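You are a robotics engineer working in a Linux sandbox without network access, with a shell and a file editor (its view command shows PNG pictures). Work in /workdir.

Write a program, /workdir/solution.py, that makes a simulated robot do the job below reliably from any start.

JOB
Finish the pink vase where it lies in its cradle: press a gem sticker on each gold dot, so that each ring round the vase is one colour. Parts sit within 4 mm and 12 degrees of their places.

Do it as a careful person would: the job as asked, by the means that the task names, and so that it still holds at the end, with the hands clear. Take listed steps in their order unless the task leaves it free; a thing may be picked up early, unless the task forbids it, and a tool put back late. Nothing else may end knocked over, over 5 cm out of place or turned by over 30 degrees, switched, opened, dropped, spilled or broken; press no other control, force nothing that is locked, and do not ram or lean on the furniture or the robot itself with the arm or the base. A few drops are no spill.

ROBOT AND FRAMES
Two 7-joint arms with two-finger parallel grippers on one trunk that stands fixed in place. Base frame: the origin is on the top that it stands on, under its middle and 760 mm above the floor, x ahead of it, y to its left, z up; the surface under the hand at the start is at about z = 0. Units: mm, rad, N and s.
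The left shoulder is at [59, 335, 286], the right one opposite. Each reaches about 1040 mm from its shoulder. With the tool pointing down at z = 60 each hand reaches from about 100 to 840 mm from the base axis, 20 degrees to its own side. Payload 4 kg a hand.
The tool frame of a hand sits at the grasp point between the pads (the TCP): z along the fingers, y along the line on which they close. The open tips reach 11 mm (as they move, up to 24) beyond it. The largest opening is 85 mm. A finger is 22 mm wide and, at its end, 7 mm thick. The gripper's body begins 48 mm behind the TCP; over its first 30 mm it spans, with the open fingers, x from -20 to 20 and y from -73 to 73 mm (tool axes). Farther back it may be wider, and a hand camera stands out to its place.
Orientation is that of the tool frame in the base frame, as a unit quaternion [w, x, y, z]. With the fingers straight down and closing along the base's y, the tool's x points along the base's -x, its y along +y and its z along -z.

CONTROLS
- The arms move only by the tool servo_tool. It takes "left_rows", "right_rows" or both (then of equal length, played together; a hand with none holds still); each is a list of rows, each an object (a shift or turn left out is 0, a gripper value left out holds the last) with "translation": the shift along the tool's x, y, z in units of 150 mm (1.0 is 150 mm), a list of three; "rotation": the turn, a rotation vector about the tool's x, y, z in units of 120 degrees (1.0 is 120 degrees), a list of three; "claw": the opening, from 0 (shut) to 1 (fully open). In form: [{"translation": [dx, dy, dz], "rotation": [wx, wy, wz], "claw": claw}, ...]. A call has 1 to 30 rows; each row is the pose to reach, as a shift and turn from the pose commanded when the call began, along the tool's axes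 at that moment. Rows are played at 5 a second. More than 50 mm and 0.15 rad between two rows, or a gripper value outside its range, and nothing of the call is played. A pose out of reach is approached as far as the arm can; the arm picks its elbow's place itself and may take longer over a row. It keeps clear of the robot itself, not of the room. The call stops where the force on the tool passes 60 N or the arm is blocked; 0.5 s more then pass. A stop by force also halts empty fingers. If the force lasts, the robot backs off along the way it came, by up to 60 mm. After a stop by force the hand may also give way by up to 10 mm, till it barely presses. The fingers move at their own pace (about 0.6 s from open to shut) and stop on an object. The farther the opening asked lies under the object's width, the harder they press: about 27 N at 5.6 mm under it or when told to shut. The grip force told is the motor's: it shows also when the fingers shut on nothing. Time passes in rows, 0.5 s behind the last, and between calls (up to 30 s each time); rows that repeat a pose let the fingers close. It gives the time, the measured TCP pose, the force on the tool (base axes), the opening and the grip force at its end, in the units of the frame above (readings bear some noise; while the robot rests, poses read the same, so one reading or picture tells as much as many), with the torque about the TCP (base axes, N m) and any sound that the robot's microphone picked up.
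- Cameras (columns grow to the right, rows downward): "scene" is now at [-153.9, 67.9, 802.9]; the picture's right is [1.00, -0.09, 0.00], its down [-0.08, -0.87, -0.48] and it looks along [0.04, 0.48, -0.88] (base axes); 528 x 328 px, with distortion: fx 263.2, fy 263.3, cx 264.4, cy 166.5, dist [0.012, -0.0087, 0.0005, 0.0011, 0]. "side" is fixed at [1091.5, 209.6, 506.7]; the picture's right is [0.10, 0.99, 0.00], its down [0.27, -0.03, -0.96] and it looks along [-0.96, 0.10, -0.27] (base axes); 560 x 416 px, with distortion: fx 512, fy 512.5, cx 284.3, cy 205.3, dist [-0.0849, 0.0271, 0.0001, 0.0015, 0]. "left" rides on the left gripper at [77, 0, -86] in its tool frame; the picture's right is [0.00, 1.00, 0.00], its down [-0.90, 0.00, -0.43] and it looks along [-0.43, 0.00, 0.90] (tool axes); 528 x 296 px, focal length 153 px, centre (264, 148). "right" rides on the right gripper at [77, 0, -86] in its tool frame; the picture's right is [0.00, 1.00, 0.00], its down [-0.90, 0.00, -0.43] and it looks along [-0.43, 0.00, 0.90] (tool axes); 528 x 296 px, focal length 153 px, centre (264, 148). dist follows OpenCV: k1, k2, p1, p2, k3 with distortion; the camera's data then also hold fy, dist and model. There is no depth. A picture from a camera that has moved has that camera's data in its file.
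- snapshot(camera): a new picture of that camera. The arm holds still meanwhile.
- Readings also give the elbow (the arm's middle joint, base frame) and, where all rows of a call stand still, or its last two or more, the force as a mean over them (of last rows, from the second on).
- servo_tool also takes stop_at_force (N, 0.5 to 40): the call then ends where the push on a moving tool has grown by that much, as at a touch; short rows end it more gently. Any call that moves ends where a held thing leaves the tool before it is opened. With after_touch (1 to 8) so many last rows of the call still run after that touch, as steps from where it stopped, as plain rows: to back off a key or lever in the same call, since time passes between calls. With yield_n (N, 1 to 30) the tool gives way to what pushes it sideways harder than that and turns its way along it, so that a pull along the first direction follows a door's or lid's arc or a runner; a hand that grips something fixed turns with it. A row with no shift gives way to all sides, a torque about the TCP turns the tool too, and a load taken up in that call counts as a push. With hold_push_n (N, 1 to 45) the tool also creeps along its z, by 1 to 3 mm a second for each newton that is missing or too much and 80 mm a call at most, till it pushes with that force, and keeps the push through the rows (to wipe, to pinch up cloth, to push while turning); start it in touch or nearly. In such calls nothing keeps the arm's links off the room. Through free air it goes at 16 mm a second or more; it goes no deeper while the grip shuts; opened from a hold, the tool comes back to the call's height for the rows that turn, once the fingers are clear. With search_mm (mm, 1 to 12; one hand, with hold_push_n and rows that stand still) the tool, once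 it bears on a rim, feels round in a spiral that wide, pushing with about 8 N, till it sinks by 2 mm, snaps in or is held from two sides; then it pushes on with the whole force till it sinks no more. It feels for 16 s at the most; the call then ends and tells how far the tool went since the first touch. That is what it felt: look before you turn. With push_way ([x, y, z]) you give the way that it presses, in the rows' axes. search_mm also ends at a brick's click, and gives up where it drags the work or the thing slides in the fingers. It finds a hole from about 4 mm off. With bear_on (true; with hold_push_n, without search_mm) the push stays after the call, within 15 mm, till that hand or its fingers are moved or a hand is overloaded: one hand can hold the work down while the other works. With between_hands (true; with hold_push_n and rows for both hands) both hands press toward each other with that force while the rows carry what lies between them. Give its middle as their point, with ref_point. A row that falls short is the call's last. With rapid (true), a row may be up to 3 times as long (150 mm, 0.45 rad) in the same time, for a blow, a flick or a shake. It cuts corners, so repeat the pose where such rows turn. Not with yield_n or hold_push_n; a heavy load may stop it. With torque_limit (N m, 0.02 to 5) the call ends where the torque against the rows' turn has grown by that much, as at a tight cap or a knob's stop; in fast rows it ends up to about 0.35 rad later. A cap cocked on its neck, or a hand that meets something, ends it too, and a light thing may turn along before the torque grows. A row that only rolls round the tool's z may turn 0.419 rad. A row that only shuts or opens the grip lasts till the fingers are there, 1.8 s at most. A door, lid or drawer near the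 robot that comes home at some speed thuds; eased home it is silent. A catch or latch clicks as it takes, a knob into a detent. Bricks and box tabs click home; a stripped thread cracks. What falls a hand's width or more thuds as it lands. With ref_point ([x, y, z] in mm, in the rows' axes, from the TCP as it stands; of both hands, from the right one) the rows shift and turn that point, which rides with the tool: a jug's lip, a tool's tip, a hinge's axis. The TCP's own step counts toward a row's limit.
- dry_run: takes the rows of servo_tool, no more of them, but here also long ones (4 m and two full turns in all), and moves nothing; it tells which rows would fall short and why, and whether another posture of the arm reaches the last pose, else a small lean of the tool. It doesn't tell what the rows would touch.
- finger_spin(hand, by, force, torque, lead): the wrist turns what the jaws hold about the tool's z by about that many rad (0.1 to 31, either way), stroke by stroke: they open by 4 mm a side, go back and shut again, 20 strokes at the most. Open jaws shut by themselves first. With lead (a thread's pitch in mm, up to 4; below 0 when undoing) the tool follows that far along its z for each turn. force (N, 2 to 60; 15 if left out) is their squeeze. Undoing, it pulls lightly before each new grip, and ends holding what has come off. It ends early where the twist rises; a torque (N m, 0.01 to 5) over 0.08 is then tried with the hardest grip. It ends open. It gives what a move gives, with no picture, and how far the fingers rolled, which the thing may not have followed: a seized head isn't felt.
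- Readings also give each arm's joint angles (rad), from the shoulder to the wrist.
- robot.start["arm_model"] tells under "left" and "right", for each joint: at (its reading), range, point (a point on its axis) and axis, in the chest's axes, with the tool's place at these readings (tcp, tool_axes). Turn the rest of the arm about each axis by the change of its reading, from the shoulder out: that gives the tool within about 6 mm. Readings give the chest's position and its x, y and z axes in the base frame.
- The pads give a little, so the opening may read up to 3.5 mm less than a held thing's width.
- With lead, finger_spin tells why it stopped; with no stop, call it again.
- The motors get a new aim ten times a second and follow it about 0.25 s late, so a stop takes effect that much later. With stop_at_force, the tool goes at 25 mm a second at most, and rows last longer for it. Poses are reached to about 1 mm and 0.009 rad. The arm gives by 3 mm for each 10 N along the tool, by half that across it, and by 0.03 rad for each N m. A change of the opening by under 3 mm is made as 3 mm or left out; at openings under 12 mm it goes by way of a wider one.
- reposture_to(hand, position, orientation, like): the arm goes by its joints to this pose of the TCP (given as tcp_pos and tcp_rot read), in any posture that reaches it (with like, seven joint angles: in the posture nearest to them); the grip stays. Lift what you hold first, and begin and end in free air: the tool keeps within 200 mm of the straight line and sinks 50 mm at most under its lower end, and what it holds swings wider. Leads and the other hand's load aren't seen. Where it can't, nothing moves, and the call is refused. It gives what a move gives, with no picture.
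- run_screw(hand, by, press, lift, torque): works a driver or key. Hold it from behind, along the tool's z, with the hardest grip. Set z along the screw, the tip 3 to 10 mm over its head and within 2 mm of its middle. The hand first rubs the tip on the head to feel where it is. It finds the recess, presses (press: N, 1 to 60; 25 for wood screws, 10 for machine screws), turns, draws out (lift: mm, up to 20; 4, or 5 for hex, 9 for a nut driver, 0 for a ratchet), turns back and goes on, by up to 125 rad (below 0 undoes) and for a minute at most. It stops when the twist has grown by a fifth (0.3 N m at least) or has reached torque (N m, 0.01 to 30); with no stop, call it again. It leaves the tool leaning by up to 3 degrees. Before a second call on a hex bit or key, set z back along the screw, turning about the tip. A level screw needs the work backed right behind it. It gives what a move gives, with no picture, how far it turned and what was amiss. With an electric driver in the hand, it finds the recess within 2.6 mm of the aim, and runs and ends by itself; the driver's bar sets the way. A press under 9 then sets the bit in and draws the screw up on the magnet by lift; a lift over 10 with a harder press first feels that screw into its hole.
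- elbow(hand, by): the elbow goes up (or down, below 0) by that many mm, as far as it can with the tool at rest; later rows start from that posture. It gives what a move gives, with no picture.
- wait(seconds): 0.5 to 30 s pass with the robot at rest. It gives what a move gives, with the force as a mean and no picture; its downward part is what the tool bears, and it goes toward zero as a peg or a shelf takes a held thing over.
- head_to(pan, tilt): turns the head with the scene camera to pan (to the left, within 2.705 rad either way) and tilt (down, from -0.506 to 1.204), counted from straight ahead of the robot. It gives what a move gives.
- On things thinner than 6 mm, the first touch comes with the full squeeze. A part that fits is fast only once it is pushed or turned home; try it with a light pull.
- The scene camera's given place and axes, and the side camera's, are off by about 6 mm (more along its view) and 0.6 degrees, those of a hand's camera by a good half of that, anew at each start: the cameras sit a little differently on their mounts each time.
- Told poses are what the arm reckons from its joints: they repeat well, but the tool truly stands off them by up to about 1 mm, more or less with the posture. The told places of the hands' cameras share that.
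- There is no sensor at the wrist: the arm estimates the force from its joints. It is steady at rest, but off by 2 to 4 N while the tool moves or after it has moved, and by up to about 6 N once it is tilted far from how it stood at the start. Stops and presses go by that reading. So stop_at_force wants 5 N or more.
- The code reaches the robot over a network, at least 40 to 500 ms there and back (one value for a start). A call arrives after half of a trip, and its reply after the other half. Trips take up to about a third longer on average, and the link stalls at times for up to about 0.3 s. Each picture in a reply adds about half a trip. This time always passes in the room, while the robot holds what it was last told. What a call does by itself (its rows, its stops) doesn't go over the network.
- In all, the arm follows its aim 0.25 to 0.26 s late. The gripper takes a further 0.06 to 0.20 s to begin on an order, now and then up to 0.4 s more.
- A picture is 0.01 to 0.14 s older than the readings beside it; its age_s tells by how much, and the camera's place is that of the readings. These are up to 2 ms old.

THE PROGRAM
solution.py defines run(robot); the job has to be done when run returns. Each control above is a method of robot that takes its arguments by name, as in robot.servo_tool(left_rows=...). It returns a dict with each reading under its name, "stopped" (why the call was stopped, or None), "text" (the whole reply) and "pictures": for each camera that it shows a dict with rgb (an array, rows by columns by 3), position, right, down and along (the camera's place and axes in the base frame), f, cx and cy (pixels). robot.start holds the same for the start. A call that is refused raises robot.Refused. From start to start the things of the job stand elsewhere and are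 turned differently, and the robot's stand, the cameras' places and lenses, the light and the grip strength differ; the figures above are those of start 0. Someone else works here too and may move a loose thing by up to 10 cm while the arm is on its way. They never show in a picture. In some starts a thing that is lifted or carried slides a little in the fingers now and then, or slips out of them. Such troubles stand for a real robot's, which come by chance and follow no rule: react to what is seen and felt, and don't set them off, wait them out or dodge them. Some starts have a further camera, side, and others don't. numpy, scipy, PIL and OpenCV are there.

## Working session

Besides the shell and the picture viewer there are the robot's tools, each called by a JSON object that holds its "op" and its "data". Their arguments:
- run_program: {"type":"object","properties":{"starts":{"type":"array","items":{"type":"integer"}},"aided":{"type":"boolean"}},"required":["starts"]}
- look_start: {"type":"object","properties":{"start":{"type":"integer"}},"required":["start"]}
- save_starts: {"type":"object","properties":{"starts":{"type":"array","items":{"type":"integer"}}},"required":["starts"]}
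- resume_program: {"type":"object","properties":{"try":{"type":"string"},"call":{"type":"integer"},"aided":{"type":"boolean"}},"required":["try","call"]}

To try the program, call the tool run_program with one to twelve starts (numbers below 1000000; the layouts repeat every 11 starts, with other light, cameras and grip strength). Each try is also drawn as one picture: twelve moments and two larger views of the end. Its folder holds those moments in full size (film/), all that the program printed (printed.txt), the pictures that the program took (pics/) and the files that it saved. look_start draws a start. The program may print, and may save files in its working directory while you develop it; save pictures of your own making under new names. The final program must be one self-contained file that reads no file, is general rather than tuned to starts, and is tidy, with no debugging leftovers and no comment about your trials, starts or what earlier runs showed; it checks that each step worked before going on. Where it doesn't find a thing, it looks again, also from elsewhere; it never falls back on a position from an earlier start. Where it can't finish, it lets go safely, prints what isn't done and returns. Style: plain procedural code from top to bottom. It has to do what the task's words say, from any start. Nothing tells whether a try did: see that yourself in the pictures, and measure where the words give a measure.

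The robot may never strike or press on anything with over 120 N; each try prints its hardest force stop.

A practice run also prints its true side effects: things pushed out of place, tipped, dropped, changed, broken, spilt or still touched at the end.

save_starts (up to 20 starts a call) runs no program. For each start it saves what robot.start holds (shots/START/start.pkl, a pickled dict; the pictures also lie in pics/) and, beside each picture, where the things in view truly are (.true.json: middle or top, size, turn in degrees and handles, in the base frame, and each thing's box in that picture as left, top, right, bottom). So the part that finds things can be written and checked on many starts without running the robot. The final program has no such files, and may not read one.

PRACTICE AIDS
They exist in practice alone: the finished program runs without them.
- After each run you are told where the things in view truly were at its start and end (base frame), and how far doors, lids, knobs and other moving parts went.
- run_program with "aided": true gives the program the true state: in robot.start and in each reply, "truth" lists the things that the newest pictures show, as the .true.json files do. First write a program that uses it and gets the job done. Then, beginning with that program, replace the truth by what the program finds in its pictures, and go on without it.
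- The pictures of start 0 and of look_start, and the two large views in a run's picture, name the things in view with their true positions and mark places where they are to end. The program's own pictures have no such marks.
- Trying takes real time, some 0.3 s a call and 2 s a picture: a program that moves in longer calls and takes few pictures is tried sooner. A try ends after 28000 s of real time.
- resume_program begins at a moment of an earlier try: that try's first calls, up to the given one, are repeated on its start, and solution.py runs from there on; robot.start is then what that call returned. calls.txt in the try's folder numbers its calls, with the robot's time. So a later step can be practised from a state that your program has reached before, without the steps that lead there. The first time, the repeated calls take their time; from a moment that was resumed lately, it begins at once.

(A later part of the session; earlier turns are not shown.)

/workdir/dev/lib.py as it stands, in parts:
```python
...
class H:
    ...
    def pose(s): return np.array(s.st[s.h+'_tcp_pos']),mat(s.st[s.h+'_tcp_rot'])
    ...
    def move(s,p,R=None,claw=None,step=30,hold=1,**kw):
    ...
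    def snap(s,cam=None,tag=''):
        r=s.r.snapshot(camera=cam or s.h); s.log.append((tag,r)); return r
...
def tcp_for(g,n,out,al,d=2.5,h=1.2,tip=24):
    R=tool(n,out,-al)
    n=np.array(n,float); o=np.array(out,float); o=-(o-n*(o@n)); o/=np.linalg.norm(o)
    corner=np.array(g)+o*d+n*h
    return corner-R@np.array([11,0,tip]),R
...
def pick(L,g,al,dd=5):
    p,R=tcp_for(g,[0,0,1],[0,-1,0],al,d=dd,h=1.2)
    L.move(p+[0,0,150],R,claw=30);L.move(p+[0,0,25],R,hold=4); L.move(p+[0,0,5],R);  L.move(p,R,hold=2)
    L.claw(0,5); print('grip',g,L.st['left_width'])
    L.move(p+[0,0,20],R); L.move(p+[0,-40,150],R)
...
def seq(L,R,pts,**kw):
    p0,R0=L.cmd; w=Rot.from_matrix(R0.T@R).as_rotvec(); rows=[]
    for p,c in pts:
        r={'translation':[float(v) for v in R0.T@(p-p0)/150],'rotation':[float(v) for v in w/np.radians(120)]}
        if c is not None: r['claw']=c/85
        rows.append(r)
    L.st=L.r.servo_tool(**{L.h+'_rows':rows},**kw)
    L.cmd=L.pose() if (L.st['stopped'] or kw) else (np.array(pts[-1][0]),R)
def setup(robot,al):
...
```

```bash
cd /workdir; for f in runs/017_*/printed.txt; do echo $f; grep -E '^(R|h0)' $f; done
```

```text
runs/017_start0/printed.txt
h0 -0.5300055444492053
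R 18.3 0 2.5 STUCK [h1.4 -0.3N/0.3/-0.8 w19.5 g27.0] [h1.5 -0.2N/0.3/-0.8 w19.2 g2.0] [h-0.2 3.9N/-1.0/-1.3 w19.2 g26.5] [0.7, 0.4, 1.0, 22] [0.7, 0.4, 1.0, 22]
R 18.3 0 1.5 STUCK [h1.3 0.8N/0.5/-0.5 w19.2 g27.0] [h1.5 0.8N/1.0/-0.2 w19.2 g1.8] [h0.6 3.0N/2.6/-1.1 w19.2 g2.4] [0.7, 0.4, 0.0, 23] [0.7, 0.4, 0.0, 23]
R 18.0 0 2.5 slid [h2.0 0.3N/1.1/-1.1 w19.2 g26.6] [h2.0 0.3N/1.1/-1.1 w19.2 g17.3] [h1.8 9.9N/-1.1/-2.1 w19.2 g26.9] [0.7, 0.4, 0.0, 23] [4.3, -0.3, 0.0, 22]
R 18.0 1 1.5 slid [h2.0 1.2N/0.3/-0.5 w19.2 g27.0] [h2.0 1.1N/0.4/-0.6 w19.2 g17.0] [h1.9 7.6N/0.1/-1.2 w19.2 g25.1] [h1.8 1.4N/0.3/-0.3 w19.2 g25.3] [0.7, 0.4, 0.0, 23] [4.3, -0.3, 0.0, 22]
R 18.6 1 1.5 slid [h1.9 0.5N/-0.2/-0.8 w19.2 g27.2] [h1.9 0.5N/-0.2/-0.9 w19.2 g1.8] [h0.2 0.6N/-0.1/-1.0 w19.2 g1.6] [h0.4 0.5N/-0.0/-1.0 w19.2 g1.6] [-0.2, 0.0, -1.0, 23] [4.3, -0.3, -1.0, 22]
R 18.3 1 1.5 STUCK [h2.2 0.3N/-0.9/0.0 w19.2 g26.5] [h2.1 -0.2N/-0.7/0.2 w19.2 g2.5] [h0.2 0.0N/0.1/-0.6 w19.2 g26.6] [h0.2 -0.1N/0.2/-0.7 w19.2 g27.5] [-0.2, 0.0, 0.0, 22] [-0.2, 0.0, 0.0, 22]
R 18.6 1 2.5 STUCK [h1.7 -0.1N/1.0/-1.3 w19.2 g27.2] [h1.8 -0.0N/1.0/-1.3 w19.2 g2.5] [h-0.2 2.7N/0.5/-1.4 w19.2 g2.2] [h-0.3 2.3N/0.4/-1.3 w19.2 g2.8] [0.7, 0.4, -1.0, 22] [0.7, 0.4, -1.0, 22]
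R 18.3 0 1.5 STUCK [h1.8 0.4N/0.1/-1.2 w19.2 g26.3] [h1.9 0.2N/0.0/-1.1 w19.2 g2.1] [h0.4 3.1N/-1.6/-0.7 w19.2 g2.2] [-0.2, 0.0, 0.0, 22] [0.7, 0.4, 0.0, 22]
R 18.0 1 1.5 slid [h1.3 1.2N/-0.5/0.2 w19.2 g27.0] [h1.3 1.2N/-0.5/0.0 w19.2 g26.9] [h1.3 4.9N/0.3/-0.8 w19.2 g25.9] [h1.3 1.1N/-0.5/0.0 w19.2 g26.6] [0.7, 0.4, 0.0, 22] [4.3, -0.3, 0.0, 22]
R 18.9 1 2.5 slid [h1.6 0.5N/0.5/-1.4 w19.2 g26.7] [h1.6 0.6N/0.5/-1.3 w19.2 g0.0] [h-0.7 1.9N/-0.1/-1.8 w19.2 g0.0] [h-0.7 0.5N/-0.4/-2.1 w19.2 g0.4] [0.7, 0.4, 0.0, 22] [4.3, -0.3, -1.0, 22]
R 18.6 1 1.5 STUCK [h1.9 -0.5N/-0.4/-1.1 w19.2 g26.8] [h2.0 -0.3N/-0.3/-1.2 w19.2 g1.8] [h0.6 2.1N/1.9/-2.7 w19.2 g2.1] [h0.6 0.3N/1.0/-2.5 w19.2 g1.5] [0.7, 0.4, 0.0, 22] [0.7, 0.4, 0.0, 22]
R 18.3 1 1.5 STUCK [h1.8 -0.2N/0.3/-0.5 w19.2 g26.2] [h1.7 -0.2N/0.3/-0.4 w19.2 g1.7] [h1.0 1.6N/2.4/-0.4 w19.2 g2.3] [h1.0 -0.0N/1.3/-0.1 w19.2 g2.1] [0.7, 0.4, 0.0, 22] [0.7, 0.4, 0.0, 22]
R 18.9 0 1.5 STUCK [h1.9 2.0N/-2.3/-1.0 w19.2 g26.8] [h1.8 -0.1N/-0.5/-1.0 w19.2 g0.2] [h0.1 0.5N/0.3/-1.1 w19.5 g0.1] [-0.2, 0.0, 0.0, 22] [-0.2, 0.0, 0.0, 22]
R 18.9 1 2.5 slid [h1.8 -0.5N/0.3/-0.3 w19.2 g27.1] [h1.9 -0.5N/0.3/-0.2 w19.2 g0.1] [h-0.9 0.3N/0.5/-1.4 w19.2 g0.1] [h-0.8 0.3N/0.4/-1.5 w19.2 g0.0] [0.7, 0.4, -1.0, 23] [4.3, -0.3, -1.0, 23]
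R 18.9 1 2.5 slid [h2.0 1.0N/0.5/-0.7 w19.2 g26.5] [h2.1 1.0N/0.5/-0.7 w19.2 g0.2] [h-0.9 1.2N/0.3/-0.2 w19.5 g0.0] [h-0.9 1.0N/0.3/-0.1 w19.5 g0.3] [0.7, 0.4, 0.0, 22] [4.3, -0.3, 0.0, 22]
R 18.3 1 2.5 slid [h1.2 -0.2N/0.6/-0.3 w19.2 g26.5] [h1.3 0.0N/0.6/-0.3 w19.2 g2.0] [h-0.6 3.1N/0.9/-0.1 w19.2 g1.8] [h-0.6 2.8N/1.1/0.2 w19.2 g1.7] [0.7, 0.4, 0.0, 22] [4.3, -0.3, -1.0, 22]
runs/017_start11/printed.txt
h0 -0.9985111203851467
R 18.0 0 2.5 slid [h1.8 1.0N/-0.2/-0.3 w19.1 g35.7] [h1.4 1.7N/0.7/-0.5 w19.4 g19.0] [h1.3 8.3N/0.8/-1.1 w19.4 g35.6] [0.7, 0.4, 0.0, 22] [4.3, -0.3, 0.0, 22]
R 18.3 0 1.5 slid [h1.5 1.3N/1.1/1.3 w19.1 g36.2] [h1.8 2.1N/0.8/-0.2 w19.1 g3.3] [h-0.2 2.3N/1.3/0.5 w28.4 g0.1] [0.7, 0.4, -1.0, 21] [3.9, 0.6, -1.0, 21]
R 18.0 0 1.5 slid [h1.3 -0.1N/1.1/-0.3 w19.1 g35.3] [h1.5 0.1N/0.9/-0.3 w19.1 g16.9] [h1.1 2.8N/1.3/0.1 w19.1 g35.5] [0.7, 0.4, 0.0, 23] [4.3, -0.3, -1.0, 22]
R 18.3 1 2.5 slid [h1.8 0.7N/0.5/-0.4 w19.1 g35.7] [h1.7 1.5N/1.9/-0.5 w19.1 g3.0] [h0.1 6.4N/2.1/-0.6 w19.1 g3.2] [h0.1 2.0N/1.2/-0.3 w19.1 g3.0] [0.7, 0.4, -1.0, 22] [4.3, -0.3, -1.0, 22]
R 18.0 1 1.5 slid [h1.5 0.4N/1.2/-0.2 w19.1 g35.6] [h1.5 0.2N/1.1/-0.2 w19.1 g16.8] [h1.1 3.7N/1.8/-0.9 w19.1 g35.9] [h1.1 1.5N/1.2/-0.1 w19.1 g36.2] [0.7, 0.4, 0.0, 21] [4.3, -0.3, 0.0, 22]
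R 18.9 1 1.5 slid [h1.1 1.2N/1.5/1.3 w19.1 g36.5] [h1.1 1.2N/1.5/1.3 w19.1 g0.1] [h-0.2 1.8N/3.1/2.4 w19.4 g0.7] [h-0.3 0.4N/0.8/2.3 w19.1 g0.3] [0.7, 0.4, -1.0, 22] [4.3, -0.3, -1.0, 22]
R 18.6 0 2.5 slid [h1.7 0.5N/0.9/1.7 w19.1 g36.1] [h1.6 0.5N/1.3/1.2 w19.1 g3.0] [h0.2 5.3N/1.1/0.0 w19.1 g3.1] [0.7, 0.4, 0.0, 22] [4.3, -0.3, 0.0, 22]
R 18.6 0 1.5 STUCK [h1.5 -0.1N/1.0/1.3 w19.1 g35.7] [h1.4 -0.1N/1.0/1.3 w19.1 g3.1] [h1.2 3.6N/2.7/0.9 w19.1 g2.8] [1.1, -0.5, 0.0, 22] [1.1, -0.5, 0.0, 22]
R 18.9 0 2.5 STUCK [h1.5 0.8N/0.8/0.9 w19.1 g36.5] [h1.5 0.8N/0.7/0.9 w19.1 g0.2] [h-1.4 2.3N/0.9/1.5 w19.1 g0.0] [0.7, 0.4, 0.0, 22] [0.7, 0.4, 0.0, 22]
R 18.0 1 2.5 STUCK [h1.4 0.8N/0.1/0.6 w19.1 g35.6] [h1.5 1.0N/0.0/0.7 w19.1 g21.5] [h1.4 7.5N/0.6/0.1 w19.1 g35.8] [h1.5 1.1N/-0.0/0.6 w19.1 g35.7] [0.7, 0.4, 0.0, 22] [0.7, 0.4, 0.0, 22]
R 18.3 0 2.5 slid [h1.4 1.1N/-0.2/0.0 w19.1 g36.0] [h1.4 0.9N/-0.2/0.0 w19.1 g3.2] [h0.6 5.5N/0.7/-0.6 w19.1 g3.2] [1.1, -0.5, 0.0, 22] [4.3, -0.3, 0.0, 22]
R 18.0 1 1.5 slid [h1.1 0.2N/-1.2/-0.1 w19.1 g35.8] [h1.0 -0.3N/-1.4/-0.1 w19.1 g21.2] [h0.9 2.5N/-1.8/-0.3 w19.1 g35.7] [h1.0 0.2N/-1.2/-0.5 w19.1 g35.6] [1.1, -0.5, 0.0, 22] [4.3, -0.3, 0.0, 22]
R 18.9 0 1.5 slid [h2.1 -0.3N/-1.0/0.7 w19.1 g35.9] [h2.2 1.2N/2.9/0.6 w19.4 g1.8] [h0.6 2.6N/2.9/-0.3 w19.4 g1.9] [1.6, 0.8, -1.0, 21] [5.2, 0.1, -1.0, 23]
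R 18.3 1 2.5 slid [h1.6 1.4N/0.8/-0.3 w19.1 g35.9] [h1.7 1.4N/0.8/-0.4 w19.1 g3.2] [h0.5 5.9N/1.1/-0.8 w19.1 g2.5] [h0.4 1.7N/0.7/-0.6 w19.1 g2.8] [0.7, 0.4, -1.0, 23] [4.3, -0.3, -1.0, 23]
R 18.3 1 1.5 slid [h2.0 1.9N/1.6/-1.0 w19.1 g36.0] [h1.7 0.4N/1.8/-1.0 w19.1 g3.2] [h1.4 3.5N/1.1/0.1 w19.1 g3.1] [h1.3 0.7N/1.8/-0.3 w19.1 g3.1] [0.7, 0.4, 0.0, 23] [4.3, -0.3, 0.0, 23]
R 18.9 1 1.5 STUCK [h1.3 1.5N/0.9/0.5 w19.1 g36.2] [h1.4 1.5N/0.9/0.5 w19.4 g0.3] [h-0.2 2.6N/1.4/0.4 w19.1 g0.7] [h-0.3 2.5N/1.5/0.3 w19.1 g0.3] [0.7, 0.4, 0.0, 22] [0.7, 0.4, 0.0, 22]
runs/017_start22/printed.txt
h0 -0.622393497700342
R 18.6 0 1.5 STUCK [h2.1 0.9N/-0.5/0.8 w19.2 g28.8] [h1.2 1.1N/-0.2/0.8 w19.2 g2.0] [h0.6 3.8N/1.1/0.5 w19.2 g2.7] [0.7, 0.4, 0.0, 22] [0.7, 0.4, 0.0, 22]
R 18.9 1 2.5 slid [h1.7 2.1N/-0.4/1.9 w19.2 g28.8] [h1.6 2.0N/-1.0/2.0 w19.2 g0.1] [h-1.3 0.4N/-0.9/0.1 w19.2 g0.2] [h-1.3 0.3N/-0.9/-0.1 w19.2 g0.0] [-0.2, 0.0, 0.0, 22] [4.3, -0.3, 0.0, 22]
R 18.6 1 1.5 STUCK [h1.5 0.1N/0.9/0.5 w19.2 g28.5] [h1.5 0.1N/1.2/0.5 w19.2 g2.1] [h1.2 2.5N/-0.4/0.4 w19.2 g2.4] [h1.2 0.2N/0.8/0.5 w19.2 g2.0] [-0.2, 0.0, -1.0, 22] [-0.2, 0.0, -1.0, 22]
R 18.3 0 2.5 STUCK [h1.1 2.3N/1.7/2.3 w19.2 g29.0] [h1.1 2.3N/1.7/2.2 w19.2 g2.5] [h-0.5 5.4N/2.1/1.8 w19.2 g2.2] [-0.2, 0.0, 0.0, 22] [-0.2, 0.0, 0.0, 22]
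R 18.3 1 1.5 slid [h1.2 2.6N/0.5/0.8 w19.2 g28.7] [h1.2 2.6N/0.6/0.8 w19.2 g2.3] [h1.0 4.9N/-0.2/0.9 w19.2 g2.6] [h0.9 2.8N/1.0/0.8 w19.2 g1.9] [-0.2, 0.0, 0.0, 22] [3.3, -0.7, 0.0, 22]
R 18.9 0 2.5 slid [h1.7 1.7N/1.6/1.5 w19.2 g28.3] [h1.7 1.8N/1.4/1.5 w19.2 g0.1] [h-0.8 1.2N/0.6/0.8 w19.2 g0.1] [-0.2, 0.0, 0.0, 22] [3.3, -0.7, 0.0, 22]
R 18.3 1 1.5 STUCK [h1.9 0.8N/0.6/0.7 w19.2 g28.2] [h1.8 0.5N/0.5/-0.5 w19.2 g2.5] [h1.3 2.7N/-1.6/-0.6 w19.2 g2.2] [h1.2 0.5N/-0.5/-0.5 w19.2 g2.5] [-0.2, 0.0, 0.0, 23] [-0.2, 0.0, 0.0, 23]
R 18.0 0 2.5 slid [h1.5 0.5N/0.9/0.4 w19.2 g28.9] [h1.5 0.4N/1.0/0.3 w19.2 g18.6] [h1.3 6.8N/0.7/-0.2 w19.2 g28.8] [-0.2, 0.0, 0.0, 23] [4.3, -0.3, 0.0, 23]
R 18.9 1 2.5 slid [h1.4 1.6N/1.3/3.4 w19.2 g29.1] [h1.3 1.5N/1.2/3.3 w19.2 g0.1] [h-1.3 2.5N/2.3/2.7 w19.2 g0.6] [h-1.2 2.5N/2.2/2.6 w19.2 g0.0] [-0.2, 0.0, -1.0, 22] [2.9, 0.3, -1.0, 22]
R 18.6 0 1.5 slid [h1.2 1.6N/1.2/2.9 w19.2 g28.8] [h1.3 1.6N/1.3/2.8 w19.2 g2.4] [h-0.1 1.0N/2.4/1.9 w19.2 g1.8] [-0.2, 0.0, -1.0, 22] [2.9, 0.3, -1.0, 22]
R 18.6 0 1.5 STUCK [h2.1 0.4N/0.7/2.7 w19.2 g29.1] [h1.8 0.2N/0.3/2.1 w19.2 g2.3] [h0.4 3.7N/1.0/2.4 w19.2 g2.4] [-0.2, 0.0, -1.0, 22] [-0.2, 0.0, -1.0, 23]
R 18.3 0 2.5 slid [h1.9 0.0N/0.0/1.2 w19.2 g29.0] [h1.9 -0.1N/0.0/1.2 w19.2 g2.5] [h-0.2 5.4N/0.9/0.3 w19.2 g29.0] [-0.2, 0.0, 0.0, 23] [4.3, -0.3, 0.0, 22]
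R 18.3 0 2.5 slid [h2.0 0.9N/3.0/2.2 w19.2 g28.7] [h2.1 1.1N/3.0/2.3 w19.2 g28.8] [h-1.2 1.1N/1.8/2.0 w19.2 g1.9] [-0.2, 0.0, -1.0, 23] [3.3, -0.7, -1.0, 23]
R 18.0 0 2.5 slid [h1.7 0.9N/1.2/0.9 w19.2 g28.6] [h1.7 1.0N/1.3/0.9 w19.2 g18.7] [h1.6 7.1N/1.0/0.5 w19.2 g28.9] [-0.2, 0.0, -1.0, 23] [4.3, -0.3, -1.0, 22]
R 18.6 0 2.5 STUCK [h1.8 2.4N/1.8/0.5 w19.2 g28.1] [h1.8 2.5N/1.9/0.6 w19.2 g1.6] [h-0.4 4.6N/2.5/1.5 w19.2 g2.3] [-0.2, 0.0, 0.0, 22] [-0.2, 0.0, 0.0, 22]
R 18.9 0 1.5 slid [h1.8 0.3N/1.2/0.5 w19.2 g28.8] [h1.9 0.3N/1.2/0.5 w19.2 g0.0] [h0.5 0.3N/1.1/1.1 w19.2 g0.0] [-0.2, 0.0, 0.0, 22] [4.3, -0.3, 0.0, 22]
runs/017_start33/printed.txt
h0 -0.5075884679908107
R 18.6 0 2.5 STUCK [h2.0 -1.4N/-2.1/-2.4 w19.6 g30.0] [h1.7 -1.4N/-1.9/-2.6 w19.2 g2.6] [h0.3 0.9N/-1.9/-2.7 w19.2 g2.7] [-0.2, 0.0, 0.0, 22] [-0.2, 0.0, 0.0, 22]
R 18.3 0 1.5 STUCK [h1.6 -0.6N/-1.5/-1.4 w19.2 g29.8] [h1.5 -1.0N/-1.9/-1.7 w19.2 g2.2] [h1.4 1.4N/-2.9/-1.8 w19.2 g2.2] [-0.2, 0.0, 0.0, 22] [-0.2, 0.0, 0.0, 22]
R 18.3 1 1.5 slid [h1.9 -0.6N/-1.9/-2.6 w19.2 g30.0] [h1.9 -0.3N/-2.1/-2.6 w19.2 g2.6] [h-0.4 -0.6N/-1.9/-3.3 w27.2 g2.9] [h-0.3 0.0N/-3.6/-4.4 w19.2 g3.7] [-0.2, 0.0, 1.0, 22] [3.3, -0.7, 2.0, 22]
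R 18.0 1 2.5 slid [h2.0 -1.2N/-1.2/-2.4 w19.2 g29.6] [h1.6 -1.1N/-1.1/-2.7 w19.2 g17.1] [h1.5 5.2N/-1.4/-3.5 w19.2 g17.1] [h1.6 -1.0N/-1.1/-2.5 w19.2 g17.3] [-0.2, 0.0, 0.0, 22] [4.3, -0.3, 0.0, 22]
R 18.0 1 2.5 STUCK [h1.7 -1.1N/-0.7/-2.3 w19.2 g30.1] [h1.8 -0.9N/-0.7/-2.5 w19.2 g16.2] [h1.8 5.4N/-1.0/-3.6 w19.2 g17.1] [h1.8 -0.7N/-0.8/-2.3 w19.2 g17.4] [-0.2, 0.0, -1.0, 22] [-0.2, 0.0, -1.0, 22]
R 18.0 0 1.5 slid [h2.3 -0.8N/-0.0/-1.8 w19.2 g29.7] [h2.3 -0.7N/-0.0/-1.9 w19.2 g17.1] [h2.1 5.5N/-0.5/-3.0 w19.2 g17.1] [-0.2, 0.0, 1.0, 23] [4.3, -0.3, 1.0, 22]
R 18.9 1 1.5 STUCK [h2.2 -1.4N/-1.0/-2.0 w19.2 g29.7] [h2.2 -1.3N/-0.6/-2.1 w19.2 g0.1] [h0.5 -0.8N/-0.1/-2.0 w19.6 g0.5] [h0.5 -1.0N/-0.0/-1.8 w19.6 g0.9] [-0.2, 0.0, 0.0, 22] [-0.2, 0.0, 0.0, 22]
R 18.9 0 2.5 slid [h2.2 -1.1N/-1.3/-2.2 w19.2 g29.5] [h1.3 -0.8N/-1.3/-1.9 w19.2 g0.2] [h-0.4 -0.8N/-1.1/-1.8 w19.2 g0.1] [-0.2, 0.0, 0.0, 22] [2.9, 0.3, 0.0, 22]
R 18.0 1 1.5 slid [h2.0 -0.8N/-1.4/-1.7 w19.2 g29.9] [h1.9 -0.2N/-1.5/-1.6 w19.2 g17.0] [h1.9 6.0N/-1.6/-2.8 w19.2 g17.1] [h1.9 -0.3N/-1.2/-1.6 w19.2 g17.0] [-0.2, 0.0, 0.0, 23] [4.3, -0.3, 0.0, 22]
R 18.3 1 1.5 slid [h2.1 -0.4N/-1.3/-1.1 w19.2 g29.8] [h2.0 -1.0N/-1.4/-0.7 w19.6 g2.7] [h0.9 -0.9N/-1.0/-0.6 w26.0 g0.0] [h0.4 -0.7N/-1.5/-0.9 w19.2 g3.0] [-0.2, 0.0, 1.0, 22] [3.3, -0.7, 1.0, 22]
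R 18.9 0 1.5 slid [h1.4 -0.7N/-1.7/-1.7 w19.2 g29.1] [h1.4 -0.8N/-1.6/-1.7 w19.2 g0.0] [h0.5 -0.7N/-1.8/-1.2 w19.2 g0.1] [-0.2, 0.0, 0.0, 22] [4.3, -0.3, 0.0, 22]
R 18.3 0 2.5 slid [h1.8 -1.0N/-1.3/-1.6 w19.2 g30.1] [h1.8 -0.8N/-1.3/-1.3 w19.2 g2.7] [h0.1 -0.6N/-1.3/-1.0 w21.6 g0.1] [-0.2, 0.0, 0.0, 22] [4.3, -0.3, 0.0, 22]
R 18.0 1 1.5 slid [h2.4 -1.4N/-0.7/-0.7 w19.2 g29.5] [h1.4 -0.9N/-0.1/-1.0 w19.2 g30.0] [h1.2 3.3N/0.1/-1.5 w19.2 g30.2] [h1.3 -0.4N/-0.2/-0.5 w19.2 g29.7] [-0.2, 0.0, 1.0, 22] [2.9, 0.3, 1.0, 22]
R 18.9 1 2.5 STUCK [h1.8 -0.8N/-0.3/-1.0 w19.2 g29.6] [h1.8 -0.7N/0.1/-0.9 w19.2 g0.1] [h-1.2 -1.2N/0.5/-0.4 w19.2 g0.0] [h-1.1 -0.8N/0.6/-0.7 w19.2 g0.9] [-0.2, 0.0, 0.0, 22] [-0.2, 0.0, 0.0, 22]
R 18.9 0 1.5 slid [h2.0 -1.1N/-0.6/-0.2 w19.2 g29.8] [h2.0 -1.3N/-0.4/-0.2 w19.2 g0.0] [h-0.1 -1.6N/-0.6/-0.6 w19.2 g0.0] [0.7, 0.4, 0.0, 22] [4.3, -0.3, 0.0, 22]
R 18.3 1 2.5 slid [h1.8 -1.6N/-1.1/-1.2 w19.2 g29.3] [h1.8 -1.5N/-1.0/-1.1 w19.2 g3.0] [h-0.1 0.9N/-2.1/0.8 w19.2 g2.0] [h-0.2 -1.1N/-1.4/-1.1 w19.2 g2.2] [-0.2, 0.0, 0.0, 22] [2.9, 0.3, 0.0, 22]
runs/017_start44/printed.txt
h0 -0.5300055444492053
R 18.6 1 1.5 slid [h1.5 0.7N/0.3/-0.7 w19.7 g37.5] [h1.5 0.7N/0.4/-0.8 w19.7 g3.6] [h1.4 2.9N/-0.2/-0.7 w19.7 g4.2] [h1.4 0.7N/0.6/-0.8 w19.7 g4.0] [-0.2, 0.0, 0.0, 23] [2.9, 0.3, 0.0, 22]
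R 18.9 0 1.5 STUCK [h1.7 0.0N/1.1/-0.7 w19.1 g38.0] [h1.8 0.1N/1.7/-0.7 w19.1 g0.6] [h0.6 1.3N/2.9/-0.8 w19.1 g0.2] [-0.2, 0.0, -1.0, 22] [-0.2, 0.0, -1.0, 22]
R 18.0 0 2.5 slid [h1.7 -0.3N/-0.6/-0.7 w19.1 g37.4] [h1.7 -0.3N/-0.6/-0.7 w19.1 g17.6] [h1.6 6.1N/-0.9/-1.6 w19.1 g16.9] [-0.2, 0.0, 0.0, 23] [4.3, -0.3, 1.0, 22]
R 18.9 0 2.5 STUCK [h2.1 -0.5N/-0.3/-0.4 w19.1 g38.0] [h2.1 -0.4N/-0.4/-0.4 w19.1 g1.0] [h-0.5 1.3N/1.6/0.1 w19.1 g0.9] [-0.2, 0.0, 0.0, 23] [-0.2, 0.0, 0.0, 22]
R 18.6 0 1.5 STUCK [h1.3 0.6N/0.6/0.5 w19.1 g37.8] [h1.2 0.2N/0.6/0.3 w19.1 g3.2] [h1.1 3.4N/1.6/-0.4 w19.1 g3.5] [-0.2, 0.0, 0.0, 22] [-0.2, 0.0, 0.0, 22]
R 18.3 1 2.5 slid [h2.1 0.7N/0.5/0.0 w19.1 g37.8] [h1.2 0.6N/0.7/0.4 w19.1 g3.5] [h0.5 4.7N/0.7/-0.1 w19.1 g2.7] [h0.4 -0.0N/0.8/0.4 w19.1 g3.3] [-0.2, 0.0, 0.0, 22] [3.3, -0.7, -1.0, 22]
R 18.9 1 1.5 slid [h1.5 0.4N/1.3/0.8 w19.1 g38.0] [h1.6 0.3N/1.3/0.8 w19.1 g0.3] [h0.3 1.2N/0.9/1.0 w19.1 g0.9] [h0.3 1.1N/1.0/0.9 w19.1 g0.4] [-0.2, 0.0, -1.0, 22] [3.3, -0.7, -1.0, 22]
R 18.6 1 2.5 slid [h1.4 0.2N/1.2/1.2 w19.1 g38.0] [h1.4 0.1N/1.4/1.2 w19.1 g3.3] [h0.8 4.3N/-1.0/1.0 w19.1 g3.3] [h0.7 -0.1N/1.4/1.3 w19.1 g3.5] [-0.2, 0.0, -1.0, 22] [2.9, 0.3, -1.0, 22]
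R 18.6 1 1.5 slid [h1.8 0.7N/-0.2/1.1 w19.1 g38.2] [h1.8 0.7N/-0.2/1.1 w19.1 g3.4] [h1.6 4.0N/1.2/0.6 w19.1 g2.9] [h1.5 1.4N/-0.3/1.2 w19.1 g3.6] [-0.2, 0.0, 0.0, 22] [4.3, -0.3, 0.0, 22]
R 18.9 1 1.5 slid [h1.9 0.5N/0.1/1.1 w19.1 g37.7] [h1.9 0.6N/0.1/1.0 w19.1 g0.4] [h-0.4 1.5N/2.2/1.4 w19.7 g0.7] [h-0.5 1.2N/0.7/1.2 w19.1 g0.8] [-0.2, 0.0, -1.0, 23] [3.3, -0.7, -1.0, 22]
R 18.9 1 2.5 STUCK [h1.9 0.8N/1.4/0.2 w19.1 g37.6] [h1.8 -0.1N/0.9/0.3 w19.1 g1.1] [h-1.1 1.0N/1.1/-0.1 w19.1 g0.2] [h-1.1 0.8N/1.3/-0.2 w19.1 g0.2] [-0.2, 0.0, -1.0, 22] [-0.2, 0.0, -1.0, 22]
R 18.6 0 2.5 slid [h2.0 -0.1N/2.3/0.4 w19.1 g37.8] [h1.5 0.5N/2.2/0.1 w19.1 g3.5] [h0.5 4.8N/2.0/-0.4 w19.1 g3.2] [-0.2, 0.0, 0.0, 23] [3.3, -0.7, 0.0, 22]
R 18.0 0 2.5 slid [h1.4 0.5N/1.4/-0.6 w19.1 g37.8] [h1.5 0.4N/1.3/-0.8 w19.1 g16.8] [h1.3 6.5N/1.4/-1.7 w19.1 g16.8] [-0.2, 0.0, 0.0, 22] [4.3, -0.3, 0.0, 22]
R 18.6 0 1.5 STUCK [h1.5 0.6N/1.8/0.0 w19.1 g38.2] [h1.5 0.8N/1.7/0.0 w19.1 g3.5] [h1.5 3.2N/0.6/-0.2 w19.1 g3.0] [-0.2, 0.0, 0.0, 23] [-0.2, 0.0, 0.0, 22]
R 18.3 0 2.5 slid [h1.3 0.7N/3.0/1.5 w19.1 g37.3] [h1.3 0.5N/2.9/1.1 w19.1 g3.6] [h0.6 4.8N/3.1/0.4 w19.1 g3.4] [-0.2, 0.0, 0.0, 22] [2.9, 0.3, 0.0, 22]
R 18.3 1 1.5 slid [h1.9 0.4N/1.8/0.5 w19.1 g37.5] [h1.9 0.4N/1.7/0.4 w19.1 g3.6] [h-0.3 0.8N/1.5/0.3 w19.7 g0.1] [h-0.0 0.9N/1.7/0.3 w19.1 g1.9] [-0.2, 0.0, 1.0, 22] [3.3, -0.7, 1.0, 22]
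runs/017_start55/printed.txt
h0 -0.3452296379469586
R 18.6 1 1.5 slid [h1.7 -0.2N/0.1/-1.7 w19.6 g41.0] [h1.7 -0.3N/0.1/-1.6 w19.6 g4.5] [h1.7 2.4N/-0.8/-1.7 w19.6 g3.9] [h1.7 0.0N/0.1/-1.5 w19.6 g4.4] [-0.2, 0.0, 0.0, 22] [2.9, 0.3, 0.0, 22]
R 18.3 1 1.5 slid [h1.5 -0.1N/1.0/-1.5 w19.2 g40.7] [h1.6 0.9N/1.1/-1.0 w19.2 g3.4] [h1.5 3.6N/2.0/-2.2 w19.2 g3.9] [h1.5 0.4N/0.9/-0.8 w19.2 g3.7] [0.7, 0.4, 0.0, 21] [3.9, 0.6, 0.0, 21]
R 18.3 0 1.5 slid [h2.3 0.2N/0.7/-0.5 w19.2 g40.4] [h2.3 0.4N/0.6/-0.5 w19.2 g3.4] [h1.7 4.7N/0.6/-1.4 w19.2 g3.9] [-0.2, 0.0, -1.0, 22] [2.9, 0.3, -1.0, 22]
R 18.9 0 2.5 STUCK [h1.8 0.7N/0.0/-1.5 w19.2 g40.3] [h1.7 0.7N/-0.1/-1.6 w19.2 g0.6] [h-0.8 1.5N/1.8/-3.0 w19.2 g1.1] [-0.2, 0.0, -1.0, 21] [-0.2, 0.0, -1.0, 21]
R 18.0 1 2.5 slid [h2.0 0.3N/0.1/-1.7 w19.2 g40.7] [h1.7 0.2N/0.2/-1.8 w19.6 g17.9] [h1.5 5.7N/-0.8/-1.0 w19.6 g40.7] [h1.8 1.2N/0.3/-2.0 w19.6 g40.6] [-0.2, 0.0, 1.0, 21] [2.9, 0.3, 1.0, 21]
R 18.3 1 1.5 slid [h2.0 0.7N/-1.1/-2.3 w19.2 g40.5] [h1.9 0.9N/-1.0/-2.4 w19.2 g3.5] [h1.7 3.7N/-0.1/-3.6 w19.2 g4.1] [h1.6 0.7N/-1.1/-2.2 w19.2 g4.0] [-0.2, 0.0, 0.0, 22] [3.9, 0.6, 0.0, 21]
R 18.9 0 1.5 slid [h2.0 0.6N/-0.6/-2.1 w19.2 g40.8] [h1.9 0.8N/-0.4/-2.1 w19.2 g0.8] [h0.3 1.8N/-1.6/-1.5 w19.2 g0.3] [-0.2, 0.0, 0.0, 22] [3.9, 0.6, 0.0, 22]
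R 18.6 1 2.5 slid [h2.3 1.2N/0.5/-2.1 w19.2 g41.4] [h2.2 1.1N/0.5/-2.0 w19.2 g3.7] [h1.3 5.7N/-0.7/-1.2 w19.2 g3.4] [h1.3 1.1N/0.5/-2.1 w19.2 g3.5] [-0.2, 0.0, 0.0, 22] [2.9, 0.3, 0.0, 22]
R 18.9 0 2.5 STUCK [h1.8 1.3N/1.0/-2.1 w19.2 g40.7] [h1.9 1.4N/1.0/-2.1 w19.2 g0.6] [h-0.7 2.5N/1.1/-0.6 w19.2 g0.5] [-0.2, 0.0, 0.0, 22] [-0.2, 0.0, 0.0, 22]
R 18.3 0 2.5 slid [h1.9 1.7N/0.3/-1.6 w19.2 g40.4] [h1.9 1.8N/0.2/-1.6 w19.2 g3.5] [h1.0 6.8N/0.8/-1.8 w19.2 g4.0] [0.7, 0.4, 0.0, 22] [4.3, -0.3, 0.0, 22]
R 18.6 0 2.5 slid [h2.5 1.1N/-0.0/-1.4 w19.2 g41.1] [h2.3 1.5N/0.5/-1.8 w19.2 g4.1] [h0.5 6.0N/0.1/-1.7 w19.2 g3.7] [-0.2, 0.0, 0.0, 22] [2.9, 0.3, 0.0, 22]
R 18.9 0 2.5 STUCK [h1.9 1.2N/0.5/-1.9 w19.2 g40.6] [h1.8 1.0N/0.4/-1.9 w19.2 g1.1] [h-0.7 1.5N/-0.3/-0.4 w19.2 g0.7] [-0.2, 0.0, 0.0, 23] [-0.2, 0.0, 0.0, 23]
R 18.9 0 2.5 STUCK [h2.1 1.9N/0.9/-1.2 w19.2 g40.7] [h2.0 1.7N/0.8/-1.1 w19.2 g0.3] [h-0.1 2.2N/2.4/-0.6 w19.2 g0.8] [-0.2, 0.0, 0.0, 22] [-0.2, 0.0, 0.0, 22]
R 18.9 0 1.5 STUCK [h1.8 1.9N/0.1/-1.3 w19.2 g40.5] [h1.8 1.9N/-0.0/-1.0 w19.2 g0.5] [h0.8 2.6N/1.2/-1.3 w19.2 g1.3] [-0.2, 0.0, 0.0, 23] [-0.2, 0.0, 0.0, 23]
R 18.6 1 1.5 slid [h1.8 1.2N/0.5/-1.6 w19.2 g40.5] [h1.9 1.4N/-0.1/-1.1 w19.2 g4.2] [h1.6 3.4N/-1.0/-1.4 w19.2 g3.8] [h1.6 1.3N/-0.1/-1.2 w19.2 g3.4] [-0.2, 0.0, 0.0, 22] [2.9, 0.3, 0.0, 22]
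R 18.6 0 1.5 STUCK [h1.5 0.7N/-0.3/-1.2 w19.2 g40.7] [h1.4 0.5N/-0.2/-1.6 w19.2 g3.3] [h1.4 3.2N/-1.0/-1.5 w19.2 g4.0] [-0.2, 0.0, 0.0, 22] [-0.2, 0.0, 0.0, 22]
```

```bash
cd /workdir; cat > solution.py <<'EOF'
import sys; sys.path.insert(0,'/workdir/dev')
from lib import *
def run(robot):
    d=np.radians; al=d(20); up=np.array([0,0,1.])
    L,V,G=setup(robot,al)
    pick(L,G[0],al,dd=2.5)
    f=open('log.txt','w')
    n=np.array([np.sin(d(22.5)),0,np.cos(d(22.5))]); g=V+[0,24,0]+42*n; sv=np.cross([0,1,0],n); yv=np.array([0,1.,0])
    p,R=tcp_for(g,n,[0,-1,0],al,d=2.5,h=0)
    def st(): return [round(float(v),1) for v in ((L.pose()[0]-p)@n,np.array(L.st['left_contact_force'])@n,np.array(L.st['left_contact_force'])@sv,L.st['left_width'],L.st['left_finger_force'])]
    L.move(p+30*n,R); L.move(p+4*n,R,hold=2); L.snap()
    at=lambda k,c=None,m=1,dy=0:[(p+k*n+dy*yv,c)]*m
    def slid():
        T=[t for t in L.st['truth'] if 'gem' in t['name']]
        t=min(T,key=lambda t:np.linalg.norm(np.array(t['centre'])-g)); off=np.array(t['centre'])-(g+5.5*n); return [round(float(v),1) for v in (off@sv,off@n,off[1])]+[t['tilt']]
    seq(L,R,at(2)+at(1)+at(.3)+at(-.3,None,2)+at(-.3,20.6,3)+at(-1.5)+at(-2.5,None,3))
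    h0=(L.pose()[0]-p)@n+0.8
    s=[0,0,0]
    for rep in range(16):
        ask=[0,18.6,18.6,18.6][rep%4]; step=[0.15,0.15,0.3,0.15][rep%4]; depth=[2.5,2.5,2.5,1.3][rep%4]
        seq(L,R,at(h0+2,None,2,s[2])+at(h0+2,0,4,s[2])+at(h0+4,0,1,s[2])+at(h0+4,0,1)+at(h0+3,0,1)+at(h0+2.7,0,2)+at(h0+2.7,ask,3)); a=st()
        k=h0+2-depth
        seq(L,R,sum([at(x) for x in np.arange(h0+2.7,k,-step)],[])+at(k,None,2)); b=st(); s0=slid()
        seq(L,R,at(k,26,3)); s=slid()
        ok=s[0]-s0[0]<1.5; print(ask,step,depth,int(ok),'dF %.1f'%(b[1]-a[1]),a,b,file=f,flush=True)
        if s[0]>8: return
EOF
```

```text
(no output)
```

{"op": "run_program", "data": {"starts": [0,44,55], "aided": true}}

```text
start 0: the program ran to its end; ended at 196 s after 62 calls; force stops 0; side effects: none; picture: runs/018_start0/film.png
truly, at the start (base frame, mm): gem sticker middle [5.0, 717.0, 14.0], turned -98.0 degrees; gem sticker middle [54.0, 210.0, 14.0], turned -65.0 degrees; gem sticker middle [12.0, 766.0, 14.0], turned -98.0 degrees; gem sticker middle [75.0, 164.0, 14.0], turned -65.0 degrees; gem sticker middle [98.0, 704.0, 14.0], turned -98.0 degrees; gem sticker middle [97.0, 229.0, 14.0], turned -65.0 degrees; gem sticker middle [105.0, 754.0, 14.0], turned -98.0 degrees; gem sticker middle [11.0, 190.0, 14.0], turned -65.0 degrees; gem sticker middle [32.0, 144.0, 14.0], turned -65.0 degrees; gem sticker middle [58.0, 760.0, 14.0], turned -98.0 degrees; gem sticker middle [52.0, 710.0, 14.0], turned -98.0 degrees; table tripod middle [264.0, 84.0, 67.0], turned 8.0 degrees; tripod leg middle [336.0, 94.0, 26.0], turned to -0.0 degrees (shut 0.0, open 62.0); tripod leg middle [237.0, 18.0, 26.0], turned to -0.0 degrees (shut 0.0, open 62.0); medium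 vase middle [429.0, 388.0, 96.0], turned -90.0 degrees; tripod leg middle [221.0, 141.0, 26.0], turned to -0.0 degrees (shut 0.0, open 62.0)
truly, at the end (base frame, mm): gem sticker middle [104.0, 529.0, 108.0], turned -104.0 degrees; gem sticker middle [54.0, 210.0, 14.0], turned -65.0 degrees; gem sticker middle [12.0, 766.0, 14.0], turned -98.0 degrees; gem sticker middle [75.0, 164.0, 14.0], turned -65.0 degrees; gem sticker middle [99.0, 704.0, 14.0], turned -98.0 degrees; gem sticker middle [97.0, 229.0, 14.0], turned -65.0 degrees; gem sticker middle [105.0, 754.0, 14.0], turned -98.0 degrees; gem sticker middle [11.0, 190.0, 14.0], turned -65.0 degrees; gem sticker middle [32.0, 144.0, 14.0], turned -65.0 degrees; gem sticker middle [59.0, 760.0, 14.0], turned -98.0 degrees; gem sticker middle [52.0, 710.0, 14.0], turned -98.0 degrees; pink vase middle [85.0, 505.0, 60.0], turned -90.0 degrees; marbled cradle middle [85.0, 505.0, 22.0], turned -90.0 degrees; sticker tile middle [55.0, 735.0, 5.0], turned -98.0 degrees; polishing cloth middle [278.0, 683.0, 1.0], its own corners [[171.0, 780.0, 1.0], [179.0, 582.0, 1.0], [378.0, 590.0, 1.0], [370.0, 787.0, 1.0]], 100% lying open; table tripod middle [264.0, 84.0, 67.0], turned 8.0 degrees
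truly, parts that move: tripod leg turns from 0 (shut) to 62 (open) degrees: -0 at the start, -0 to -0 on the way, -0 at the end; tripod leg turns from 0 (shut) to 62 (open) degrees: -0 at the start, -0 to -0 on the way, -0 at the end; tripod leg turns from 0 (shut) to 62 (open) degrees: -0 at the start, -0 to -0 on the way, -0 at the end; tripod leg turns from 0 (shut) to 62 (open) degrees: -0 at the start, -0 to -0 on the way, -0 at the end
ik [-1.12  0.04  0.01  1.75 -0.    1.36 -0.02] 0.0
ik [-1.59  0.51 -0.    1.94  0.    0.69  0.01] 0.0
[-90.0] [ 85. 505.  64.]
grip [  5. 717.   9.] 19.5

start 44: the program ran to its end; ended at 207 s after 62 calls; force stops 0; side effects: none; picture: runs/018_start44/film.png
truly, at the start (base frame, mm): gem sticker middle [5.0, 717.0, 14.0], turned -98.0 degrees; gem sticker middle [54.0, 210.0, 14.0], turned -65.0 degrees; gem sticker middle [12.0, 766.0, 14.0], turned -98.0 degrees; gem sticker middle [75.0, 164.0, 14.0], turned -65.0 degrees; gem sticker middle [98.0, 704.0, 14.0], turned -98.0 degrees; gem sticker middle [97.0, 229.0, 14.0], turned -65.0 degrees; gem sticker middle [105.0, 754.0, 14.0], turned -98.0 degrees; gem sticker middle [11.0, 190.0, 14.0], turned -65.0 degrees; gem sticker middle [32.0, 144.0, 14.0], turned -65.0 degrees; gem sticker middle [58.0, 760.0, 14.0], turned -98.0 degrees; gem sticker middle [52.0, 710.0, 14.0], turned -98.0 degrees; table tripod middle [264.0, 84.0, 67.0], turned 8.0 degrees; tripod leg middle [336.0, 94.0, 26.0], turned to -0.0 degrees (shut 0.0, open 62.0); tripod leg middle [237.0, 18.0, 26.0], turned to -0.0 degrees (shut 0.0, open 62.0); medium vase middle [429.0, 388.0, 96.0], turned -90.0 degrees; tall vase middle [394.0, 297.0, 113.0], turned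 -90.0 degrees
truly, at the end (base frame, mm): gem sticker middle [103.0, 529.0, 108.0], turned -104.0 degrees; gem sticker middle [54.0, 210.0, 14.0], turned -65.0 degrees; gem sticker middle [12.0, 766.0, 14.0], turned -98.0 degrees; gem sticker middle [75.0, 164.0, 14.0], turned -65.0 degrees; gem sticker middle [98.0, 704.0, 14.0], turned -98.0 degrees; gem sticker middle [97.0, 229.0, 14.0], turned -65.0 degrees; gem sticker middle [105.0, 754.0, 14.0], turned -98.0 degrees; gem sticker middle [11.0, 190.0, 14.0], turned -65.0 degrees; gem sticker middle [32.0, 144.0, 14.0], turned -65.0 degrees; gem sticker middle [58.0, 760.0, 14.0], turned -98.0 degrees; gem sticker middle [52.0, 710.0, 14.0], turned -98.0 degrees; pink vase middle [85.0, 505.0, 60.0], turned -90.0 degrees; marbled cradle middle [85.0, 505.0, 22.0], turned -90.0 degrees; sticker tile middle [55.0, 735.0, 5.0], turned -98.0 degrees; polishing cloth middle [278.0, 683.0, 1.0], its own corners [[171.0, 780.0, 1.0], [179.0, 582.0, 1.0], [378.0, 590.0, 1.0], [370.0, 787.0, 1.0]], 100% lying open; table tripod middle [264.0, 84.0, 67.0], turned 8.0 degrees
truly, parts that move: tripod leg turns from 0 (shut) to 62 (open) degrees: -0 at the start, -0 to -0 on the way, -0 at the end; tripod leg turns from 0 (shut) to 62 (open) degrees: -0 at the start, -0 to -0 on the way, -0 at the end; tripod leg turns from 0 (shut) to 62 (open) degrees: -0 at the start, -0 to -0 on the way, -0 at the end
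ik [-1.12  0.03  0.01  1.75 -0.    1.36 -0.02] 0.0
ik [-1.59  0.51 -0.    1.94  0.    0.69  0.01] 0.0
[-90.0] [ 85. 505.  64.]
grip [  5. 717.   9.] 19.7

start 55: the program ran to its end; ended at 190 s after 62 calls; force stops 0; side effects: none; picture: runs/018_start55/film.png
truly, at the start (base frame, mm): gem sticker middle [5.0, 717.0, 14.0], turned -98.0 degrees; gem sticker middle [54.0, 210.0, 14.0], turned -65.0 degrees; gem sticker middle [12.0, 766.0, 14.0], turned -98.0 degrees; gem sticker middle [75.0, 164.0, 14.0], turned -65.0 degrees; gem sticker middle [98.0, 704.0, 14.0], turned -98.0 degrees; gem sticker middle [97.0, 229.0, 14.0], turned -65.0 degrees; gem sticker middle [105.0, 754.0, 14.0], turned -98.0 degrees; gem sticker middle [11.0, 190.0, 14.0], turned -65.0 degrees; gem sticker middle [32.0, 144.0, 14.0], turned -65.0 degrees; gem sticker middle [58.0, 760.0, 14.0], turned -98.0 degrees; gem sticker middle [52.0, 710.0, 14.0], turned -98.0 degrees; medium vase middle [429.0, 388.0, 96.0], turned -90.0 degrees; table tripod middle [264.0, 84.0, 67.0], turned 8.0 degrees; tripod leg middle [336.0, 94.0, 26.0], turned to -0.0 degrees (shut 0.0, open 62.0); tall vase middle [394.0, 297.0, 113.0], turned -90.0 degrees; tripod leg middle [237.0, 18.0, 26.0], turned to -0.0 degrees (shut 0.0, open 62.0)
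truly, at the end (base frame, mm): gem sticker middle [103.0, 527.0, 108.0], turned -104.0 degrees; gem sticker middle [54.0, 210.0, 14.0], turned -65.0 degrees; gem sticker middle [12.0, 766.0, 14.0], turned -98.0 degrees; gem sticker middle [75.0, 164.0, 14.0], turned -65.0 degrees; gem sticker middle [98.0, 704.0, 14.0], turned -98.0 degrees; gem sticker middle [97.0, 229.0, 14.0], turned -65.0 degrees; gem sticker middle [105.0, 754.0, 14.0], turned -98.0 degrees; gem sticker middle [11.0, 190.0, 14.0], turned -65.0 degrees; gem sticker middle [32.0, 144.0, 14.0], turned -65.0 degrees; gem sticker middle [58.0, 760.0, 14.0], turned -98.0 degrees; gem sticker middle [52.0, 710.0, 14.0], turned -98.0 degrees; pink vase middle [85.0, 505.0, 60.0], turned -90.0 degrees; marbled cradle middle [85.0, 505.0, 22.0], turned -90.0 degrees; sticker tile middle [55.0, 735.0, 5.0], turned -98.0 degrees; polishing cloth middle [278.0, 683.0, 1.0], its own corners [[171.0, 780.0, 1.0], [179.0, 582.0, 1.0], [378.0, 590.0, 1.0], [370.0, 787.0, 1.0]], 100% lying open; table tripod middle [264.0, 84.0, 67.0], turned 8.0 degrees
truly, parts that move: tripod leg turns from 0 (shut) to 62 (open) degrees: -0 at the start, -0 to -0 on the way, -0 at the end; tripod leg turns from 0 (shut) to 62 (open) degrees: -0 at the start, -0 to -0 on the way, -0 at the end; tripod leg turns from 0 (shut) to 62 (open) degrees: -0 at the start, -0 to -0 on the way, -0 at the end
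ik [-1.12  0.04  0.01  1.75 -0.    1.36 -0.02] 0.0
ik [-1.59  0.51 -0.    1.94  0.    0.69  0.01] 0.0
[-90.0] [ 85. 505.  64.]
grip [  5. 717.   9.] 19.6
```

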